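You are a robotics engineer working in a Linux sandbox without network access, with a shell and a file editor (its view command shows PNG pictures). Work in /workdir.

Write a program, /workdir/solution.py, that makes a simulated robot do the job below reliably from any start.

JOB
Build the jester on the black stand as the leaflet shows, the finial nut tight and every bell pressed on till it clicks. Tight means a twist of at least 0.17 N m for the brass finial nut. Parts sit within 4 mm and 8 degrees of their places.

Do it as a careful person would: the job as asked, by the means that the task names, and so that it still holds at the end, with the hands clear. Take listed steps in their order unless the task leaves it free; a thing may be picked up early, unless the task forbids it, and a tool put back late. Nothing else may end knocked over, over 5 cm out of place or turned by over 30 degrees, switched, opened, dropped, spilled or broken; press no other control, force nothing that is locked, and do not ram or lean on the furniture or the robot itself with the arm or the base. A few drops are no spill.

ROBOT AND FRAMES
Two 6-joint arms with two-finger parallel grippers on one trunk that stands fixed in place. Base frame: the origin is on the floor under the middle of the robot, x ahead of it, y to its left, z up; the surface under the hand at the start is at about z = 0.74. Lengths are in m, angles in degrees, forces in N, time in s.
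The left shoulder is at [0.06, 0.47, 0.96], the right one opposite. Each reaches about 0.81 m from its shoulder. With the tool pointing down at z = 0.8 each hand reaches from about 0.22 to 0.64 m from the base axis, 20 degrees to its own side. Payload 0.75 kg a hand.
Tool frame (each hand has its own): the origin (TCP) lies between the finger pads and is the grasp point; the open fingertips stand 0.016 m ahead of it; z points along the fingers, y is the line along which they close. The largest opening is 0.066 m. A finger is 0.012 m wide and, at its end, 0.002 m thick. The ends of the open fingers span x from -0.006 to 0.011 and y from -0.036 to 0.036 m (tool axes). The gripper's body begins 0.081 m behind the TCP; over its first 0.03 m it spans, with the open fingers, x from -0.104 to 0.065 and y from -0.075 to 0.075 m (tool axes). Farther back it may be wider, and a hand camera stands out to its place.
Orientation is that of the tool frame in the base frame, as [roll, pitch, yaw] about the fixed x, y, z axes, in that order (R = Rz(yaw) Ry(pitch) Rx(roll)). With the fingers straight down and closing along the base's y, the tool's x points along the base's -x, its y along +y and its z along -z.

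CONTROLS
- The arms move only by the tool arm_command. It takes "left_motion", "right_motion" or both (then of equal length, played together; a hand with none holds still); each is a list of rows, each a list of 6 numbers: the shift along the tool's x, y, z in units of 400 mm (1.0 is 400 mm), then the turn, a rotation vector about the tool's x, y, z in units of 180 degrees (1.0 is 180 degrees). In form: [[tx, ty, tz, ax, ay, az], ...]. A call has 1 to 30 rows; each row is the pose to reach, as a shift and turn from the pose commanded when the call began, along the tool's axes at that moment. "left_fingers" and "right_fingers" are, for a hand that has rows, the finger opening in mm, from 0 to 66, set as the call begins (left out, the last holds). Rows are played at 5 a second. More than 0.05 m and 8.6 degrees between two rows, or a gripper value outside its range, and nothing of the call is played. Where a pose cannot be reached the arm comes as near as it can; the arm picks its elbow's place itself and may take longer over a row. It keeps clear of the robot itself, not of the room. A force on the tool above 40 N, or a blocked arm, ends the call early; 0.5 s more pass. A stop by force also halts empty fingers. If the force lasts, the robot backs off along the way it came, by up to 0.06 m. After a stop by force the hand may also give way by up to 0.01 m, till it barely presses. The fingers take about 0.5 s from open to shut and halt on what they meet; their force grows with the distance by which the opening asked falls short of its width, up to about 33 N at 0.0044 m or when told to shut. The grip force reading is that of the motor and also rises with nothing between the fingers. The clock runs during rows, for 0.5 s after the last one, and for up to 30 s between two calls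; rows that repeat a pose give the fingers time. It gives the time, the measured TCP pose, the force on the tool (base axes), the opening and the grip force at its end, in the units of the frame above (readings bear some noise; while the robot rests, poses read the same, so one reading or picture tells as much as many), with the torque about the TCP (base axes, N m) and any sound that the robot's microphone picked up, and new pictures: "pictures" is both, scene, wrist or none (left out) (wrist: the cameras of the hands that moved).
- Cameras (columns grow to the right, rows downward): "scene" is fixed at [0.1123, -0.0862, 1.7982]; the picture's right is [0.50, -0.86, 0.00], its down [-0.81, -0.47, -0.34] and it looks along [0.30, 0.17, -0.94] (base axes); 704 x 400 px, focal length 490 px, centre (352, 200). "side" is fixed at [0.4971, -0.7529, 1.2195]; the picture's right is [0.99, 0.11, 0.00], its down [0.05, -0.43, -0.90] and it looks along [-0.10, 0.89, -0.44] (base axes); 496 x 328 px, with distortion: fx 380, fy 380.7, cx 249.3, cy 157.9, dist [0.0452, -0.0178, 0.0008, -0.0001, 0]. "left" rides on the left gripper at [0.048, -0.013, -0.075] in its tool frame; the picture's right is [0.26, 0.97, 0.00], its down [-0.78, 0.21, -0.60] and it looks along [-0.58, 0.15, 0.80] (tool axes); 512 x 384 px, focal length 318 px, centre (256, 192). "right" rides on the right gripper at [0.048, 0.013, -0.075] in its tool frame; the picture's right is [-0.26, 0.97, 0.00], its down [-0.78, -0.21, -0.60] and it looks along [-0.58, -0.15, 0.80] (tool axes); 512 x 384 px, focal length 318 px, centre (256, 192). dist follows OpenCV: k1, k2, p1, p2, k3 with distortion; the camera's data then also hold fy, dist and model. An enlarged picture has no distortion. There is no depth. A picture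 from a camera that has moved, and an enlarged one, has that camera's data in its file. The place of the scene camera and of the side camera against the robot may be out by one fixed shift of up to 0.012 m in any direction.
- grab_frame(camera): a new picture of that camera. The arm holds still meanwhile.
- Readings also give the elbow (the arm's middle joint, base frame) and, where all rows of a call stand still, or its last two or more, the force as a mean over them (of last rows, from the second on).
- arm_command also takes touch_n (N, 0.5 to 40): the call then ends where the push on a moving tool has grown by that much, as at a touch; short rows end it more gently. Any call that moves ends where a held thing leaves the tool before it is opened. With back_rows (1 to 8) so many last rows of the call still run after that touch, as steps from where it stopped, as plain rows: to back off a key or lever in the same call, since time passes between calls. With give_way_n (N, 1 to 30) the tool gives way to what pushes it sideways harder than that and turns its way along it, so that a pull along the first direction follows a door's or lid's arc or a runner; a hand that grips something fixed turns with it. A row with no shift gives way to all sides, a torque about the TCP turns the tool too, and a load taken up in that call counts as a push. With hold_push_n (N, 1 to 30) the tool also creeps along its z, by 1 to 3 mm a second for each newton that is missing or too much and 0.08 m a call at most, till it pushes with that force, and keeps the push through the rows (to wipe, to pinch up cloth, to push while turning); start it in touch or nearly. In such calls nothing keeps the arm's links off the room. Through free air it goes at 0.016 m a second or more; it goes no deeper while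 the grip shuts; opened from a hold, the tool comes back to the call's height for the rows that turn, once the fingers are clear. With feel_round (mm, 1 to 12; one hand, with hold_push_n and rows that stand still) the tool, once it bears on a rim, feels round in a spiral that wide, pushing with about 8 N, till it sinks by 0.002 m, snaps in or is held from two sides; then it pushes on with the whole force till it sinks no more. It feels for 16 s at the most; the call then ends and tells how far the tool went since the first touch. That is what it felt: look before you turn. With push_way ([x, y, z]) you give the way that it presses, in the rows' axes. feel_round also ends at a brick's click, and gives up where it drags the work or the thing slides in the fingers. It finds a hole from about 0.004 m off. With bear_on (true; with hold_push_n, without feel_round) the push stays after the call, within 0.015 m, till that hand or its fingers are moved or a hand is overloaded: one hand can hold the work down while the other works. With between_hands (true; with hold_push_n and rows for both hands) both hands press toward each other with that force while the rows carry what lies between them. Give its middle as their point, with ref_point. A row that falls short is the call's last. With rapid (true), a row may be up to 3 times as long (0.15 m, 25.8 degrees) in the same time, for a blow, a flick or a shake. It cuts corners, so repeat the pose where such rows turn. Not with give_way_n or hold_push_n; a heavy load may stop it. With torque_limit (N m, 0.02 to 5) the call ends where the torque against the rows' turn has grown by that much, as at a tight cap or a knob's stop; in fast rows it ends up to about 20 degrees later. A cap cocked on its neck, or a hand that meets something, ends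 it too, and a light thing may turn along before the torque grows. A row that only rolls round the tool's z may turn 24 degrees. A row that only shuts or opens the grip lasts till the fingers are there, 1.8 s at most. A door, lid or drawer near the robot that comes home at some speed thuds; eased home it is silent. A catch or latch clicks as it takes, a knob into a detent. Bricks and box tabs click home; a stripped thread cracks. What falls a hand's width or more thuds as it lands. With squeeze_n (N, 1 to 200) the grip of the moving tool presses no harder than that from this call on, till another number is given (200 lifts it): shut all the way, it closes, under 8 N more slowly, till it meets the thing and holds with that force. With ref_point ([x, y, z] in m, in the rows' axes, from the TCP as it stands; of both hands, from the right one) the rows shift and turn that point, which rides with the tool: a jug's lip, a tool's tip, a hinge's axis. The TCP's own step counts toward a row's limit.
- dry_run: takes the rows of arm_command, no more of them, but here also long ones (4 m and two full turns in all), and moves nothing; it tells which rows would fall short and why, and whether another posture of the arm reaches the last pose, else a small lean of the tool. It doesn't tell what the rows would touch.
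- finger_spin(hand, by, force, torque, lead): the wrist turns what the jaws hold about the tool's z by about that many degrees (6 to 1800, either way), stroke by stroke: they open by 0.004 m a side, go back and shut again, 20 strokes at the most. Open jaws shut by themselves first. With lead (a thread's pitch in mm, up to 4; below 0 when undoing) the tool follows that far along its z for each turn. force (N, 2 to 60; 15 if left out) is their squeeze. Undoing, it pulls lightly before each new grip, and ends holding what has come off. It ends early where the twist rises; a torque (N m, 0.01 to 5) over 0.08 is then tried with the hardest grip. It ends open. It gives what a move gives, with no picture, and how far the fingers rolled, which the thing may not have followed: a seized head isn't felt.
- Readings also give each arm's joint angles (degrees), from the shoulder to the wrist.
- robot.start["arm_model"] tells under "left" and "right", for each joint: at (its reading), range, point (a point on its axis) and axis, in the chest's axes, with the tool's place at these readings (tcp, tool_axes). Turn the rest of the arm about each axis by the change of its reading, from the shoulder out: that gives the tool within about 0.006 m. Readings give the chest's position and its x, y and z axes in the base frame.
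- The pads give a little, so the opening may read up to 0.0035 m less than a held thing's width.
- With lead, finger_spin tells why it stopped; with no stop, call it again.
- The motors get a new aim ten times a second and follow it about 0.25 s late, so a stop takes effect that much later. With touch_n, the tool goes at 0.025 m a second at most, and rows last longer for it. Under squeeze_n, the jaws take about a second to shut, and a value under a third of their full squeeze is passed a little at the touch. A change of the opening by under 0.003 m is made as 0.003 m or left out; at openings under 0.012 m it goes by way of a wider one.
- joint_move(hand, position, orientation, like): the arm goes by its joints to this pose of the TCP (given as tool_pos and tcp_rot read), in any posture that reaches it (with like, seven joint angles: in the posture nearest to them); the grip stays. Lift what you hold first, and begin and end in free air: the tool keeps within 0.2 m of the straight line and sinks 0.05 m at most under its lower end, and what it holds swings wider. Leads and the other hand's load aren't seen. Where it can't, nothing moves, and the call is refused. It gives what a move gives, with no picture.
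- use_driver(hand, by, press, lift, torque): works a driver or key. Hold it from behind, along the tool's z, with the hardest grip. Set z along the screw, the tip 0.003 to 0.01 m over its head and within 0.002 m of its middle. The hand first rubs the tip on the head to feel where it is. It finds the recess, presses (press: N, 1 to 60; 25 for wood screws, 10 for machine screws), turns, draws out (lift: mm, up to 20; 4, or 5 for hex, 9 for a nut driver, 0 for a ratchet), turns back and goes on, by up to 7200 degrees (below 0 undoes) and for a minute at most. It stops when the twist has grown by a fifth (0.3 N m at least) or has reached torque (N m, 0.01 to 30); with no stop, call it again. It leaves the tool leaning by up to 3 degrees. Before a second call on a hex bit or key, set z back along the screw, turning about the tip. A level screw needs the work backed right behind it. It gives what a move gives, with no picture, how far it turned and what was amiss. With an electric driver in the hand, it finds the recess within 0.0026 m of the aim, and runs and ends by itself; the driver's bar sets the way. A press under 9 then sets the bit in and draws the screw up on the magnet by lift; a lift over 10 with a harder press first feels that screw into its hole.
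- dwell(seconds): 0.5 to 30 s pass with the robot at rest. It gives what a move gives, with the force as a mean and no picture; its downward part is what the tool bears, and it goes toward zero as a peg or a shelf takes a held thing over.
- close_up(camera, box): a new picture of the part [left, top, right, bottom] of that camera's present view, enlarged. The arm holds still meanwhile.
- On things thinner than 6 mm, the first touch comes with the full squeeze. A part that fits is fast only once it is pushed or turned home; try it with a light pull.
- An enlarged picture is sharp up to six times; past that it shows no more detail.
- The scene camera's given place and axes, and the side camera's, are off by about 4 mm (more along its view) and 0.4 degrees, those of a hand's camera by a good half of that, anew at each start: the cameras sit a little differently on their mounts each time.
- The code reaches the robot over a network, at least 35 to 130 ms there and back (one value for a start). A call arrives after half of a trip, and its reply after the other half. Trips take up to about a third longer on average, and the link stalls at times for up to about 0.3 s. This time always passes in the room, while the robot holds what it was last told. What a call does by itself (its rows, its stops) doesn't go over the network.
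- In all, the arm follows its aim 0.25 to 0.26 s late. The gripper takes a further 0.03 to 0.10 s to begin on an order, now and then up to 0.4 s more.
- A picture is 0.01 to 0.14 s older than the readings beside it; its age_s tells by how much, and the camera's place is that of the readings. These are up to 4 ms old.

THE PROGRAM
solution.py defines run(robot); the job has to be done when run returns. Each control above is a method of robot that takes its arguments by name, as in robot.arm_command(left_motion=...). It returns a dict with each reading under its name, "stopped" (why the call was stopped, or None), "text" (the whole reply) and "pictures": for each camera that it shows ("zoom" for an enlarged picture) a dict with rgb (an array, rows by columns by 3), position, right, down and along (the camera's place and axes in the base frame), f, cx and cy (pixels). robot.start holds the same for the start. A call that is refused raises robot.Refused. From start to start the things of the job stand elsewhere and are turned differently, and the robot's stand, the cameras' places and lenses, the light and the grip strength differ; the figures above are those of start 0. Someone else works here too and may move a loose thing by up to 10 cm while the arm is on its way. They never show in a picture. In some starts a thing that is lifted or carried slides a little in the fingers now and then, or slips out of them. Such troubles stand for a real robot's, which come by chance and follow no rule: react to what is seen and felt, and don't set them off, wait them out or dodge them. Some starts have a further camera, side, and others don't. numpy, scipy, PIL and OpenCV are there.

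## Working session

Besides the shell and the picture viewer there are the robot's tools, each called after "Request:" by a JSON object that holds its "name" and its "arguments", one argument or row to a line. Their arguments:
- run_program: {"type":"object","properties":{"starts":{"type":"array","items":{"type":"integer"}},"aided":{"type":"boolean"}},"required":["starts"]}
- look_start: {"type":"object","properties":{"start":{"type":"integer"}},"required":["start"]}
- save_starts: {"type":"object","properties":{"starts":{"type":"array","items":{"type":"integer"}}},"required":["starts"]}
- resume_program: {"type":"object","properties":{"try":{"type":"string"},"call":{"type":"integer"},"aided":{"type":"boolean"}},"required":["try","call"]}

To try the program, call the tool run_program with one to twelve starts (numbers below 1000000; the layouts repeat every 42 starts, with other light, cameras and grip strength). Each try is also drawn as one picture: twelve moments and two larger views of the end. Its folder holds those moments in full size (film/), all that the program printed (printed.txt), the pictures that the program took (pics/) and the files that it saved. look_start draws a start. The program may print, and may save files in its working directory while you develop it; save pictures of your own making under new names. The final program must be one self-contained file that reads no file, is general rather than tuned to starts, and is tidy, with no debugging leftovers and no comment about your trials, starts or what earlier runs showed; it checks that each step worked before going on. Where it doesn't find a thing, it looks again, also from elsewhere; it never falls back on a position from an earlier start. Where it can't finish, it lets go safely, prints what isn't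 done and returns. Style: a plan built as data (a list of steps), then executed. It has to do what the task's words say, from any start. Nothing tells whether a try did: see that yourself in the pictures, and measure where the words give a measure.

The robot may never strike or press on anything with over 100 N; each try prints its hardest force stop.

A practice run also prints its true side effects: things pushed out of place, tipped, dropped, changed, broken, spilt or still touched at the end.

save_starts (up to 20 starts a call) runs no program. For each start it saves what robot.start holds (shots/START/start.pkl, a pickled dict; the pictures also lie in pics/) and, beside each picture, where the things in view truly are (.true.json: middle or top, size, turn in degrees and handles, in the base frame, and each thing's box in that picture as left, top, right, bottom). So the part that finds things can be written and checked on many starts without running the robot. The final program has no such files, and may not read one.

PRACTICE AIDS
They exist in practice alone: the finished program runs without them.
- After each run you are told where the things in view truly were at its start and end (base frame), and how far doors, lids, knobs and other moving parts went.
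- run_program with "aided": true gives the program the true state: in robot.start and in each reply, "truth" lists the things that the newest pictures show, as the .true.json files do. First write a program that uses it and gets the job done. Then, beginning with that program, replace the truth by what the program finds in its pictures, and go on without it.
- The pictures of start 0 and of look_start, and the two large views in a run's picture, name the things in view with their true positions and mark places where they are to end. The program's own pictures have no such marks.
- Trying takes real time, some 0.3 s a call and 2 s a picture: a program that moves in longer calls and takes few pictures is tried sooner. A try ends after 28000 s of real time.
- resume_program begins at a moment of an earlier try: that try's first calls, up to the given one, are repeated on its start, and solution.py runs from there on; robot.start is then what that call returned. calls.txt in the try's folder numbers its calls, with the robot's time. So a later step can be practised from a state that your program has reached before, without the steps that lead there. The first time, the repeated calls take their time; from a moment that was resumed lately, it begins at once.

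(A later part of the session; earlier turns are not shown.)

```bash
cd /workdir && wc -l src/* && cat b.sh exp/o.py && cat src/k_hands.py
```

```text
   116 src/a_geometry.py
   313 src/b_shapes.py
   118 src/c_chain.py
   196 src/d_picture.py
   151 src/e_fit.py
   174 src/f_arm.py
   228 src/g_bench.py
   172 src/h_search.py
   162 src/i_handling.py
    92 src/j_survey.py
   162 src/k_hands.py
   267 src/l_fitting.py
   115 src/m_nut.py
   159 src/n_plan.py
  2425 total
cd /workdir; cat src/?_*.py exp/dev0.py "$@" > solution.py && python3 -c "import ast;ast.parse(open('solution.py').read())"
MAXSET=7


# ---------------------------------------------------------------- taking, passing and setting down

PINCH = FINGERTIP - 4 * MM * Z
EXACT = 0.05 * MM


def close_on(bench, arm, thing, grasp, squeeze=200):
    """Takes a last look at a thing, brings the fingers round it and shuts them."""
    kind = thing.kind
    bench.make_way_for(arm)
    arm.fingers(grasp.opening)
    bench.travel(arm, arm.chain.joints(backed(thing.pose @ grasp.frame, STAND_OFF)))
    bench.sight_grid(arm)
    picture = bench.shoot(arm, thing.middle, kind.shape.radius + 8 * MM)
    metres, degrees = (1.5 * MM, 2.5) if bench.other(arm).held else ([1.5 * MM, 1.5 * MM, 0.3 * MM], [0.7, 0.7, 1.5])
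    seen = bench.refit(thing, free(metres, degrees, about=thing.middle - origin(thing.pose)), [picture])
    if seen.share < 0.45 * kind.clarity:
        raise Setback('the %s has moved' % kind.name)
    tool = seen.pose @ grasp.frame
    arm.glide(backed(tool, 0.03))
    arm.settle(backed(tool, 0.02), tool[:3, 2], within=0.6 * MM)
    arm.glide(tool, 3 * MM)
    if norm(carry(arm.pose, FINGERTIP) - carry(tool, FINGERTIP)) > 4 * MM:
        raise Setback('the fingers do not get round the %s' % kind.name)
    arm.fingers(0, 7, squeeze_n=squeeze)
    if arm.width < 0.8 * grasp.width - 3 * MM:
        raise Setback('the fingers missed the %s' % kind.name)
    grip = inverse(arm.pose) @ seen.pose
    arm.held, arm.grip = thing, shift(-carry(grip @ grasp.frame, PINCH)[1] * Y) @ grip


def slit_poses(arm, picture):
    """For places along the fingers, the pose of the held bell that lays the slits in its top on dark lines."""
    bell, pose = arm.held.kind, arm.pose @ arm.grip
    centre, radius = carry(pose, bell.shape.middle), bell.grasps.width[0] / 2
    sight = origin(picture.pose) - centre
    pixels = MM * picture.focal / norm(sight)
    light = np.log(cv2.GaussianBlur(picture.rgb.mean(2), (0, 0), 0.15 * pixels) + 8)
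    disc = cv2.getStructuringElement(cv2.MORPH_ELLIPSE, (2 * int(0.9 * pixels) + 1,) * 2)
    lines = cv2.GaussianBlur(ramp(cv2.morphologyEx(light, cv2.MORPH_BLACKHAT, disc), 0.15, 0.6), (0, 0), 0.25 * pixels)
    pitch, roll, yaw = lattice(range(-150, 151, 5), range(-24, 25, 6), range(0, 90, 6)).T * DEG
    turns = turn(arm.pose[:3, 1], pitch) @ turn(arm.pose[:3, 0], roll) @ frame(rotvec_of(pose)) @ turn(Z, yaw)
    spokes = swing(turns, swing(tool_axes(*lattice(range(0, 360, 90), range(4, 56, 7)).T * DEG), -Z))
    facing = ramp(spokes @ unit(sight), 0.2, 0.5)
    for middle in centre + np.outer(np.r_[0:-13:-1.5, 1.5, 3] * MM, arm.pose[:3, 2]):
        marks = dot(sample(lines, picture.project(middle + radius * spokes)) - 0.2, facing) + np.cos(pitch) - roll ** 2
        yield shift(middle) @ turns[marks.argmax()] @ shift(-bell.shape.middle)


def slipped_poses(arm):
    """The held thing's supposed pose, and those after the turns that it may make between the fingers."""
    wide = arm.held.kind.lean > 90
    slips = lattice([0, -20, 20], [0, -20, 20, -40, 40], [0, -22, 22]) if wide else np.outer([0, -12, 12], Y)
    return arm.pose @ frame(slips * DEG, PINCH) @ shift(-PINCH) @ arm.grip


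def fit_grip(bench, arm, pictures):
    """Finds out from pictures how the held thing sits in the fingers."""
    thing, kind = arm.held, arm.held.kind
    poses = list(slit_poses(arm, pictures[0])) if kind in BELLS else slipped_poses(arm)
    freedom = free([MM, 0.4 * MM, MM], [2, 3, 2], arm.pose, swing(arm.pose, PINCH - origin(arm.grip)))
    seen = bench.refit(thing, freedom, pictures, poses[:1], SLIT_BELLS.get(kind))
    if kind in BELLS or seen.share < 0.9 * kind.clarity:
        other = bench.refit(thing, freedom * (1 if kind in BELLS else 3), pictures, poses, SLIT_BELLS.get(kind))
        seen = other if other.merit > 1.25 * seen.merit else seen
    if seen.share < 0.45 * kind.clarity:
        raise Setback('the %s is not made out in the fingers' % kind.name)
    thing.pose, arm.grip = seen.pose, inverse(arm.pose) @ seen.pose


def check_grip(bench, arm):
    """Looks at the held thing; returns the picture."""
    picture = bench.shoot(arm, arm.held.middle, min(arm.held.kind.shape.radius + 12 * MM, 0.055))
    picture.slack = EXACT
    fit_grip(bench, arm, [picture])
    return picture


def pick_up(bench, arm, thing, grasp, squeeze=200):
    thing.lay, rise = thing.pose, lift_for(bench, thing)
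    close_on(bench, arm, thing, grasp, squeeze)
    arm.slide(rise * Z)
    arm.fingers(0, 2, squeeze_n=200)
    check_grip(bench, arm)


def lift_for(bench, thing):
    """How far a thing has to go straight up to be free."""
    post = carry(bench.those(STAND)[0].pose, POST_TOP * MM * Z) - origin(thing.pose)
    return max(LIFT, post[2] + 0.015) if norm(post[:2]) < 10 * MM else LIFT


def let_go(arm):
    arm.held = None
    arm.fingers(arm.width + 10 * MM)
    arm.glide(backed(arm.pose, STAND_OFF), 4 * MM)


def set_down(bench, arm, puts=None):
    """Sets the held thing down where it will be easy to take again, for these puts if any are given."""
    thing = arm.held
    for poses in resting_poses(bench, thing, [arm, puts.arm] if puts and thing.kind not in HORNS else bench.arms):
        holds = Holds(bench, arm, thing, present_grasp(arm), poses, LIFT)
        if holds.best(0)[0] < np.inf:
            holds.strains += puts.handiness(bench, thing, poses)[:, None] if puts else 0
            pose = holds.best(0)[1]
            tool = pose @ inverse(arm.grip)
            bench.make_way_for(arm)
            bench.travel(arm, arm.chain.joints(shift(LIFT * Z) @ tool))
            arm.settle(shift(8 * MM * Z) @ tool, -Z, within=1.5 * MM)
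            arm.glide(shift(-1.5 * MM * Z) @ tool, 2 * MM)
            return let_go(arm)
    raise Setback('there is no way to set the %s down' % thing.kind.name)


def hand_over(bench, giver, puts):
    thing, taker = giver.held, puts.arm
    cost, pose, grasp = Meeting(bench, thing, present_grasp(giver), puts).best(0)
    if cost == np.inf:
        raise Setback('the %s cannot be passed on as it is held' % thing.kind.name)
    bench.travel(giver, giver.chain.joints(pose @ inverse(giver.grip)))
    check_grip(bench, giver)
    close_on(bench, taker, thing, grasp)
    let_go(giver)
    check_grip(bench, taker)
    bench.park(giver)


def fetch(bench, thing, seats, rise, sight_seat):
    """Gets a thing into a hand that can seat it, by way of the other hand or the mat if need be; returns that arm."""
    kind = thing.kind
    for detour in DETOUR * np.array([1, 3, 20, 20]):
        inspect(bench, thing)
        picks = {arm: Holds(bench, arm, thing, kind.grasps, thing.pose, lift_for(bench, thing)) for arm in bench.arms}
        puts = {arm: Holds(bench, arm, thing, kind.grasps, seats, rise) for arm in bench.arms}
        put_cost, _, fitter = cheapest((*best_grasp(puts[arm]), arm) for arm in bench.arms)
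        if put_cost == np.inf:
            raise Setback('neither hand can bring the %s to its place' % kind.name)
        ways = [(*best_grasp(picks[arm], puts[arm]), arm, arm) for arm in bench.arms]
        reaches = list(picks.values())
        if cheapest(ways)[0] > DETOUR:
            for arm in bench.arms:
                giver = bench.other(arm)
                if kind in HORNS and picks[giver].costs.min() < np.inf:
                    meeting = Meeting(bench, thing, kind.grasps, puts[arm])
                    ways.append((*best_grasp(picks[giver], meeting, patience=50), giver, arm))
            reaches += [Holds(bench, arm, thing, kind.makeshifts, thing.pose, LIFT) for arm in bench.arms]
        cost, grasp, picker, arm = cheapest(ways)
        pick_cost, relay_grasp, relay_arm = cheapest((*best_grasp(holds), holds.arm) for holds in reaches)
        if cost < pick_cost + put_cost + detour:
            sight_seat(arm)
            pick_up(bench, picker, thing, grasp)
            if picker is not arm:
                hand_over(bench, picker, puts[arm])
            return arm
        if pick_cost == np.inf:
            raise Setback('neither hand can get hold of the %s' % kind.name)
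        pick_up(bench, relay_arm, thing, relay_grasp, 12)
        set_down(bench, relay_arm, puts[fitter])
    raise Setback('the %s does not come to lie handily' % kind.name)
```

```bash
cd /workdir && cat src/l_fitting.py
```

```text
# ---------------------------------------------------------------- measuring what is built

def follow_host(bench, host, pictures):
    """Notes where whole pictures show a built thing; tells whether they do."""
    tilt = 0 if host.kind is STAND else 2
    freedom = free([2.5 * MM, 2.5 * MM, tilt * MM], [tilt, tilt, 2 * tilt], about=host.middle - origin(host.pose))
    seen = bench.refit(host, freedom, pictures)
    if seen.share > 0.45 * host.kind.clarity:
        bench.move(host, seen.pose)
    return seen.share > 0.45 * host.kind.clarity


def follow_stand(bench, pictures):
    """Finds the stand with all that is on it in whole pictures, going out from where it was."""
    stand = bench.those(STAND)[0]
    before, steps = stand.pose, np.arange(-8, 9) * 13 * MM
    base = next((ruff for ruff in bench.those(RUFF) if ruff.host), stand)

    def refit(pose):
        bench.move(stand, pose)
        for _ in range(2):
            seen = bench.refit(base, free([4 * MM, 4 * MM, 0], [0, 0, 6 * (base is not stand)]), pictures)
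            bench.move(stand, seen.pose @ inverse(base.pose) @ stand.pose)
        return -seen.share, stand.pose

    for step in sorted(lattice(steps, steps, [0]), key=norm):
        yaws = range(-45, 45, 15) if base is not stand and norm(step) < 0.02 else [0]
        lack, pose = cheapest(refit(shift(step) @ before @ turn(Z, yaw * DEG)) for yaw in yaws)
        if -lack > 0.5 * base.kind.clarity:
            bench.move(stand, pose)
            return follow_face(bench, pictures)
    bench.move(stand, before)


def follow_face(bench, pictures):
    """Settles by the head's white half, if that is on, which of its four ways the stand is turned."""
    stand, lights, whites = bench.those(STAND)[0], [], []
    for head, picture in itertools.product([head for head in bench.those(HEAD) if head.host], pictures):
        uv = picture.pixels(4)
        faces = np.array([nearest_faces(picture, [(HEAD.shape, pose)], uv) for pose in head.pose @ spins(4)])
        seen = faces[0, 0] < nearest_faces(picture, bench.bodies(head) + picture.hands, uv)[0]
        lights.extend(sample(picture.rgb, uv).min(1)[seen])
        whites.extend(faces[:, 1, seen].T == WHITE)
    if lights:
        bench.move(stand, stand.pose @ spins(4)[np.argmax((lights - np.mean(lights)) @ whites)])


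def sight_host(bench, arm, host, mouth):
    """Measures where a built thing is, above all round its point that is to take the next one."""
    kind = host.kind
    for _ in range(2):
        point = carry(host.pose, mouth)
        whole, close = bench.views(arm, host, 42, point, 0.03 if kind is STAND else 0.022)
        if not follow_host(bench, host, whole):
            follow_stand(bench, whole)
        if norm(carry(host.pose, mouth) - point) < 8 * MM:
            break
    freedom = free([1.2 * MM, 1.2 * MM, 0.7 * MM], [0, 0, 6 if kind is STAND else 2])
    starts = host.pose @ turn(Z, np.arange(-45, 45, 15) * DEG) if kind is STAND else [host.pose]
    seen = bench.refit(host, freedom, close, starts)
    if seen.share < 0.4 * kind.clarity:
        raise Setback('the %s is not where it was' % kind.name)
    bench.move(host, seen.pose)


def is_seated(bench, arm, thing, host, seat):
    """Looks whether a thing is on its seat; notes its pose if it is near."""
    thing.pose = host.pose @ seat
    whole, close = bench.views(arm, thing, 45)
    follow_host(bench, host, whole)
    thing.pose = seat = host.pose @ seat
    seen = bench.refit(thing, free([1.5 * MM, 1.5 * MM, 3 * MM], 3, about=thing.middle - origin(seat)), close)
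    off = gap(seat, seen.pose) * np.r_[[1] * 5, thing.kind.symmetry != ROUND]
    thing.pose = seen.pose
    return seen.share > 0.45 * thing.kind.clarity and norm(off[:3]) < 3.5 * MM and norm(off[3:]) < 10 * DEG


# ---------------------------------------------------------------- fitting things on

HOVER = 0.012
WRIGGLES = np.array([4 * Z, -4 * Z, 3 * X, 3 * Y, -3 * X, -3 * Y, 8 * Z, -8 * Z]) * DEG


def align(bench, picture, thing):
    """Shifts a picture's camera so that it shows a thing where that is known to be; tells whether it shows it."""
    picture.slack = EXACT
    seen = bench.refit(thing, free([2 * MM, 2 * MM, 0], 0, picture.pose), [picture], shape=SLIT_BELLS.get(thing.kind))
    picture.pose = shift(origin(thing.pose - seen.pose)) @ picture.pose
    return seen.share > 0.5 * thing.kind.clarity and seen.length > 0.015


class Guide:
    """Moves a held thing along the vertical through its seat; heights count from there."""

    def __init__(self, bench, arm, place, host):
        self.bench, self.arm, self.thing, self.place, self.host = bench, arm, arm.held, place, host
        self.offset, self.twist = np.zeros(3), np.zeros(3)
        self.turn = self.first_grip = self.witness = None
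        arm.heard = ''

    @property
    def seat(self):
        return self.host.pose @ self.turn

    @property
    def point(self):
        return carry(self.arm.grip, self.place.tip)

    @property
    def miss(self):
        return carry(self.arm.pose, self.point) - carry(self.seat, self.place.tip)

    @property
    def height(self):
        return self.miss[2]

    @property
    def is_deep(self):
        """Whether the thing is so far on that it may be let go."""
        return self.arm.clicked or self.height < min(self.place.entry - 8 * MM, 0.03)

    @property
    def slip(self):
        """How far the thing has tipped in the fingers since it was lined up."""
        return norm(self.arm.grip[:3, 2] - self.first_grip[:3, 2])

    def tool(self, height):
        tip = nudged(self.seat @ shift(self.place.tip), np.r_[self.offset + height * Z, self.twist])
        return tip @ shift(-self.place.tip) @ inverse(self.arm.grip)

    def line_up(self):
        """Brings the thing over its seat, and for a small seat the other hand's camera beside it."""
        bench, arm, place, host = self.bench, self.arm, self.place, self.host
        cost, seat = Holds(bench, arm, self.thing, present_grasp(arm), host.pose @ place.turns, place.rise).best(0)
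        if cost == np.inf or self.thing.kind in BELLS and arm.grip[2, 2] > -0.5:
            raise Setback('the %s cannot be seated as it is held' % self.thing.kind.name)
        self.turn, self.first_grip, self.witness = inverse(host.pose) @ seat, arm.grip, None
        bench.make_way_for(arm)
        bench.travel(arm, arm.chain.joints(self.tool(place.rise)))
        arm.settle(self.tool(place.entry + HOVER), -Z, self.point, 0.8 * MM)
        if host.kind is not STAND:
            other, mouth = bench.other(arm), carry(host.pose, place.mouth)
            across = unit(np.cross(Z, mouth - origin(arm.pose @ arm.chain.lens)))
            with contextlib.suppress(Setback):
                bench.view(other, host, across * np.sign(across @ (mouth - other.chain.shoulder)) - 0.6 * Z, mouth, 0.012)
                self.witness = other
        self.take_bearings()

    def take_bearings(self):
        """Sees how the thing sits in the fingers, and just where its seat is from there."""
        bench, arm, host = self.bench, self.arm, self.host
        mouth, held = carry(host.pose, self.place.mouth), check_grip(bench, arm)
        pictures = [bench.shoot(arm) if host.kind is STAND else bench.shoot(arm, mouth, 0.022)]
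        pictures[0].slack = EXACT
        side = self.witness and bench.shoot(self.witness, mouth + HOVER * Z, 0.03)
        if side and align(bench, side, self.thing):
            side.slack = MM
            fit_grip(bench, arm, [held, side])
            pictures += [side] * int(align(bench, side, self.thing))
        seen = bench.refit(host, free(1.2 * MM, [0, 0, 1]), pictures)
        if host.kind is RUFF:
            shifted = shift(np.outer([-8, -4, 0, 4], MM * Z)) @ host.pose
            other = bench.refit(host, free([MM, MM, 2 * MM], 2, about=mouth - origin(host.pose)), pictures, shifted)
            seen = other if other.merit > 1.5 * seen.merit else seen
        if seen.share > 0.5 * host.kind.clarity and host.kind is not STAND:
            bench.move(host, seen.pose)
        elif seen.share < 0.25 * host.kind.clarity and seen.length > 0.05 * seen.share:
            raise Setback('the %s has moved' % host.kind.name)

    def press(self, force):
        self.arm.exert(self.arm.q, self.point, np.outer([-force] * 3, Z))

    def wriggle(self):
        """Turns the caught thing this way and that under a push; stays at a turn that lets it sink, if one does."""
        arm, height, twist = self.arm, self.height, self.twist
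        self.offset = self.miss * [1, 1, 0]
        for self.twist in np.r_[twist + WRIGGLES, [twist]]:
            arm.play(arm.led(arm.line(self.tool(height)), arm.load(self.point, -8 * Z)))
            if self.height < height - 2 * MM:
                return True
        return False

    def urge(self, goal, forces):
        for force in forces:
            self.press(force)
            if self.height < goal + 1.4 * MM or self.arm.clicked:
                return True
        return False

    def sink(self, height, stride):
        """Goes down stride by stride, pressing and wriggling where the thing hangs back; False if it is held up."""
        goal = self.height
        while goal > height:
            goal = max(height, min(goal, self.height) - stride)
            self.arm.glide(self.tool(goal), max(2 * MM, stride / 5))
            if self.height > goal + 2.5 * MM and not self.urge(goal, (6, 11)):
                caught = self.height < self.place.entry - 4 * MM
                if caught and self.wriggle():
                    goal = self.height
                elif not (self.is_deep and self.urge(goal, (18, 25))):
                    return False
        return True

    def lift(self):
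        self.arm.ease()
        self.arm.slide((self.place.entry + HOVER - self.height) * Z, 3 * MM)
        self.arm.take_aim()
        self.twist = np.zeros(3)
        self.take_bearings()
        if self.slip > 8 * DEG:
            self.line_up()

    def enter(self):
        """Gets the thing started: where it lands on the rim, it is lifted and tried at the next likeliest place."""
        entry, places = self.place.entry, lattice(*[np.arange(-4, 4.1, 0.25) * MM] * 2, [0])
        belief = np.exp(-dot(places, places) / (2 * (1.3 * MM) ** 2))
        for _ in range(9):
            self.offset = places[belief.argmax()]
            self.arm.settle(self.tool(entry + 4 * MM), -Z, self.point)
            if self.sink(max(0, entry - 22 * MM), 10 * MM if entry < 8 * MM else 7 * MM) or self.is_deep:
                return
            for tried in (self.offset, self.miss):
                belief *= 1 - 0.65 * np.exp(-(norm((places - tried)[:, :2], axis=1) / (1.1 * MM)) ** 4)
            self.lift()
        raise Setback('the %s does not go on' % self.thing.kind.name)


def slide_home(guide):
    guide.enter()
    if not guide.sink(0, 15 * MM) and not guide.is_deep:
        raise Setback('the %s jams' % guide.thing.kind.name)
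    for force in (6, 12):
        guide.press(force)


def press_bell(guide, hardest):
    """Presses ever harder, toward the host's own seat and tipping along with it, till the bell clicks or rolls."""
    arm, start = guide.arm, guide.arm.pose
    pinch = carry(start, PINCH)
    lever = pinch - origin(guide.host.pose)
    way = -Z - 0.5 * unit(lever)[2] * unit(lever * [1, 1, 0])
    for force, rocking in [(force, 0) for force in range(7, hardest + 1, 3)] + [(hardest - 2, 4)]:
        moved = carry(arm.pose, PINCH) - pinch
        tool = frame(np.cross(lever, moved) / dot(lever, lever), pinch + moved * Z) @ shift(-pinch) @ start
        sideways = np.r_[ring_of(rocking, 8 if rocking else 1), np.zeros((2, 2))] @ [X, Y]
        arm.exert(arm.chain.joints(tool), PINCH, force * way + sideways)
        if not arm.clicked and force > 7:
            check_grip(guide.bench, arm)
        if arm.clicked or guide.slip > 16 * DEG:
            return


def click_on(guide):
    """Presses a bell on once the cameras show it square on its pin."""
    for attempt in range(6):
        guide.enter()
        if not guide.arm.clicked:
            guide.take_bearings()
            centred = norm(guide.miss[:2]) < (1.3 + 0.4 * attempt) * MM and guide.slip < 10 * DEG
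            if centred and guide.height < guide.place.entry + (1 + attempt) * MM:
                press_bell(guide, 19 + 3 * min(attempt, 2))
        if guide.arm.clicked:
            return
        guide.lift()
    raise Setback('the %s does not click' % guide.thing.kind.name)
```

```bash
cd /workdir && cat src/m_nut.py src/n_plan.py
```

```text
# ---------------------------------------------------------------- the nut

LEAD = 1 * MM / (2 * np.pi)
TIGHT, AMPLY_TIGHT = 0.19, 0.25
TURNING_GRASPS = round_grasps(25, 9.5, 4.5, [0])[0]


class Turner:
    """Turns the nut about the post's axis in strokes, the hand leaning if it cannot stand upright there."""

    def __init__(self, bench, arm):
        self.bench, self.arm = bench, arm
        (self.stand,), (self.crown,), (self.nut,) = map(bench.those, (STAND, CROWN, NUT))
        room, angles, options = Room(bench, arm, bench.bodies(self.nut)), np.arange(0, -720, -7.5) * DEG, []
        for grasp in TURNING_GRASPS:
            lean = abs(grasp.frame[0, 2])
            self.grasp = shift(-grasp.frame[0, 3] * (lean < 0.01) * X) @ grasp.frame
            q = self.joints(angles)
            costs = np.where((leeway(q) > 4 * DEG) & (room.clearance(q, grasp.opening) > MM), strain(q), np.inf)
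            for count in (25, 19, 14, 10, 7):
                means = np.lib.stride_tricks.sliding_window_view(costs, count).mean(1)
                options.append((0.5 * means.min() + 4 * lean + 30 / count, self.grasp, angles[means.argmin():][:count]))
        self.cost, self.grasp, self.angles = cheapest(options)

    def tools(self, angles, heights=0.):
        return shift(origin(self.nut.pose) + np.multiply.outer(heights, Z)) @ turn(Z, angles) @ self.grasp

    def joints(self, angles, heights=0.):
        return self.arm.chain.joints(self.tools(angles, heights), rounds=5)

    def look(self):
        """Sees where the crown is now; returns the nut's height over it, and how far the crown has turned."""
        bench, crown, nut = self.bench, self.crown, self.nut
        pictures = [bench.shoot(self.arm, origin(nut.pose), 0.036)]
        seen = max((fit(CROWN.shape, pose, free([1.2 * MM, 1.2 * MM, 0], [0, 0, 3]), pictures, bench.bodies(crown))
                    for pose in crown.pose @ turn(Z, np.arange(10, -50, -5) * DEG)), key=lambda f: f.share)
        if seen.share < 0.45 * CROWN.clarity:
            raise Setback('the crown is not where it was')
        turned = -gap(crown.pose, seen.pose)[5]
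        bench.move(self.stand, seen.pose @ inverse(crown.pose) @ self.stand.pose)
        nut.pose = shift(np.r_[crown.pose[:2, 3], nut.pose[2, 3]])
        nut.pose = bench.refit(nut, free([0, 0, 0.6 * MM], 0), pictures).pose
        return nut.pose[2, 3] - crown.pose[2, 3] - CROWN_HOLE[2] * MM, turned

    def grip(self):
        self.arm.settle(self.tools(self.angles[0]), -Z, within=0.6 * MM)
        self.arm.fingers(0, 5)
        if self.arm.width < 18 * MM:
            raise Setback('the fingers missed the nut')

    def turn(self, angles, push):
        """Turns on, bearing down so that the stand stays; returns the motors' twist, their friction included."""
        arm, angles = self.arm, np.atleast_1d(angles)
        arm.play(arm.led(self.joints(angles, LEAD * (angles - self.angles[0])), arm.load(PINCH, -push * Z)))
        return -arm.wrench @ gap(*arm.chain.tool(self.joints(angles[-1] - np.array([0, DEG])), true=False)) / DEG

    def release(self):
        self.arm.ease()
        self.arm.fingers(TURNING_GRASPS.opening[0], 2)

    def turn_back(self, angle):
        self.arm.play(self.arm.led(self.joints(np.r_[angle, self.angles[self.angles >= angle][::-1]], MM)))
        self.arm.take_aim()

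    def run_down(self):
        """Turns in long strokes till the nut is nearly down; returns how far it still has to go."""
        for _ in range(int(10 * MM / LEAD / np.ptp(self.angles))):
            height, turned = self.look()
            angles = self.angles[LEAD * (self.angles[0] - self.angles) < height - 0.5 * MM]
            if len(angles) < 7 or turned > 15 * DEG:
                return height
            self.grip()
            self.turn(angles, 4)
            self.release()
            self.turn_back(angles[-1])
        raise Setback('the nut does not go down')

    def feel(self, push, enough):
        """Makes a short stroke step by step, till the twist is enough; returns the twists."""
        twists = []
        for angle in np.linspace(*self.angles[[0, 6]], 16)[1:]:
            twists.append(self.turn(angle, push))
            if len(twists) > 5 and np.median(twists[-3:]) > enough:
                break
        self.release()
        self.turn_back(angle)
        return twists

    def tighten(self, height):
        """Turns with the hardest grip till the twist is ample, or the fingers slip on the seated nut."""
        idle, to_go = np.median(self.feel(0, np.inf)), height + 0.6 * MM
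        while to_go > 0:
            self.grip()
            twist = median_filter(self.feel(7, idle + AMPLY_TIGHT), 3, mode='constant').max() - idle
            height, turned = self.look()
            to_go -= LEAD * 45 * DEG
            if twist > TIGHT:
                break
        print('The nut is tight with %.2f N m' % twist)


def screw_tight(bench, place, crown):
    turner = min((Turner(bench, arm) for arm in bench.arms), key=lambda turner: turner.cost)
    if turner.cost == np.inf:
        raise Setback('neither hand has room to turn the nut')
    arm = turner.arm
    sight_host(bench, arm, crown, origin(place.seat))
    tool = turner.tools(turner.angles[0])
    bench.travel(arm, arm.chain.joints(backed(tool, STAND_OFF)), TURNING_GRASPS.opening[0])
    arm.glide(backed(tool, 3 * MM))
    turner.tighten(turner.run_down())
    let_go(arm)
    follow_stand(bench, bench.views(arm, bench.those(HEAD)[0], 45, radius=0.07)[0])


# ---------------------------------------------------------------- the plan

@dataclass
class Place:
    """A seat for a kind of thing in its host's frame; entry: the height over it at which the two first meet."""
    kind: Kind
    host: Kind
    seat: np.ndarray
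    entry: float
    fasten: object = slide_home

    @property
    def tip(self):
        """The point of the thing that meets its host first."""
        return -TENON * MM * Z * (self.kind in HORNS)

    @property
    def mouth(self):
        """The point of the host that the tip meets."""
        return carry(self.seat, self.tip + self.entry * Z)

    @property
    def rise(self):
        return self.entry + 0.018

    @property
    def turns(self):
        return self.seat @ spins(max(self.kind.symmetry, STAND.symmetry * (self.host is STAND)))


@dataclass
class Step:
    words: str
    action: object
    places: list


def on_post(kind, height):
    return [Place(kind, STAND, shift(height * MM * Z), (POST_TOP - height) * MM)]


def loose(bench, kind, place):
    """A loose thing of a kind: the one that is at the place already, or else the handiest."""
    if bench.misses(kind):
        look_for(bench, kind)
    return min((thing for thing in bench.those(kind) if not thing.host), key=lambda thing: (
        norm(origin(thing.pose) - place) > 0.015,
        thing.tries + norm(thing.middle - bench.nearest_arm(thing.middle).chain.shoulder)))


def measure_stand(bench):
    """Finds out how the square post is turned."""
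    stand = loose(bench, STAND, origin(bench.mat))
    try:
        sight_host(bench, bench.nearest_arm(stand.middle), stand, 0.14 * Z)
    except Setback:
        bench.forget(stand)


def fell_into_place(bench, place, host):
    """Looks whether a thing that was lost over its place is there; tells whether that leaves nothing to do."""
    seat = origin(host.pose @ place.seat)
    lost = [thing for thing in bench.phantoms if thing.kind is place.kind and norm((origin(thing.pose) - seat)[:2]) < 0.04]
    if lost and bench.misses(place.kind) and is_seated(bench, bench.nearest_arm(seat), lost[-1], host, place.seat):
        bench.phantoms.remove(lost[-1])
        bench.things.append(Thing(place.kind, lost[-1].pose, None if place.fasten is click_on else host))
        return place.fasten is not click_on
    return False


def fit_one(bench, place, host):
    """Fetches one thing, fastens it in its place and makes sure that it is there."""
    if fell_into_place(bench, place, host):
        return
    thing = loose(bench, place.kind, origin(host.pose @ place.seat))
    thing.tries += 1
    arm = fetch(bench, thing, host.pose @ place.turns, place.rise, lambda arm: sight_host(bench, arm, host, place.mouth))
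    guide = Guide(bench, arm, place, host)
    guide.line_up()
    place.fasten(guide)
    arm.ease()
    let_go(arm)
    if thing.kind is HEAD:
        host.pose = guide.seat @ inverse(place.seat)
    thing.pose = host.pose @ place.seat
    if place.fasten is not click_on and not is_seated(bench, arm, thing, host, place.seat):
        raise Setback('the %s is not in its place' % thing.kind.name)
    thing.host = host


PLAN = [
    Step('put the ruff on the post', fit_one, on_post(RUFF, 38)),
    Step('press the silver bells on the ruff', fit_one,
         [Place(SILVER_BELL, RUFF, shift(at * MM), PIN_LENGTH * MM, click_on) for at in RUFF_PINS]),
    Step('put the frill on the post', fit_one, on_post(FRILL, 54)),
    Step('put the head on the post', fit_one, on_post(HEAD, 67)),
    Step('put the crown on the post', fit_one, on_post(CROWN, 123)),
    Step('set the nut on the thread', fit_one, [Place(NUT, CROWN, shift(28 * MM * Z), 5 * MM)]),
    Step('screw the nut tight', screw_tight, [Place(NUT, CROWN, shift(22 * MM * Z), 6 * MM)]),
    Step('stand the horns in the crown', fit_one,
         [Place(kind, CROWN, spin @ shift(CROWN_HOLE * MM), TENON * MM) for kind, spin in zip(HORNS * 2, spins(4))]),
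    Step('press the gold bells on the horns', fit_one,
         [Place(GOLD_BELL, horn, shift(HORN_PIN * MM), PIN_LENGTH * MM, click_on) for horn in HORNS]),
]


def free_hands(bench):
    """After a setback: backs off, and sets down what is still held."""
    for arm in sorted(bench.arms, key=lambda arm: bool(arm.held)):
        arm.fingers(0 if arm.held else None)
        if arm.held and arm.width < 3 * MM:
            thing, arm.held = arm.held, None
            bench.forget(thing)
        if arm.held:
            arm.glide(shift(lift_for(bench, arm.held) * Z) @ arm.pose)
            with contextlib.suppress(Setback):
                check_grip(bench, arm)
            set_down(bench, arm)
        elif Room(bench, arm).clearance(arm.q, arm.width) < 0.012:
            let_go(arm)
        arm.take_aim()


def persist(bench, action, *arguments, tries=9):
    """Does something, starting afresh after each setback; tells whether it got done."""
    for bench.setbacks in range(tries):
        try:
            action(bench, *arguments)
            return True
        except (Setback, bench.robot.Refused) as setback:
            print('Setback:', setback)
        for _ in range(3):
            try:
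                free_hands(bench)
                break
            except (Setback, bench.robot.Refused) as setback:
                print('Setback:', setback)
    return False


def carry_out(bench, step):
    """Fills a step's places, the farthest first, as the nearer things would be in the way."""
    shoulder = bench.nearest_arm(bench.those(STAND)[0].middle).chain.shoulder
    jobs = [(place, host) for place in step.places for host in bench.those(place.host)]
    jobs.sort(key=lambda job: -norm(origin(job[1].pose @ job[0].seat) - shoulder))
    return all(persist(bench, step.action, *job) for job in jobs)


def run(robot):
    bench, to_do = Bench(robot), list(PLAN)
    if persist(bench, survey, tries=2) and persist(bench, measure_stand):
        while to_do and carry_out(bench, to_do[0]):
            print('Done:', to_do.pop(0).words)
    for arm in bench.arms:
        persist(bench, Bench.park, arm, tries=2)
    for step in to_do:
        print('Not done:', step.words)
```

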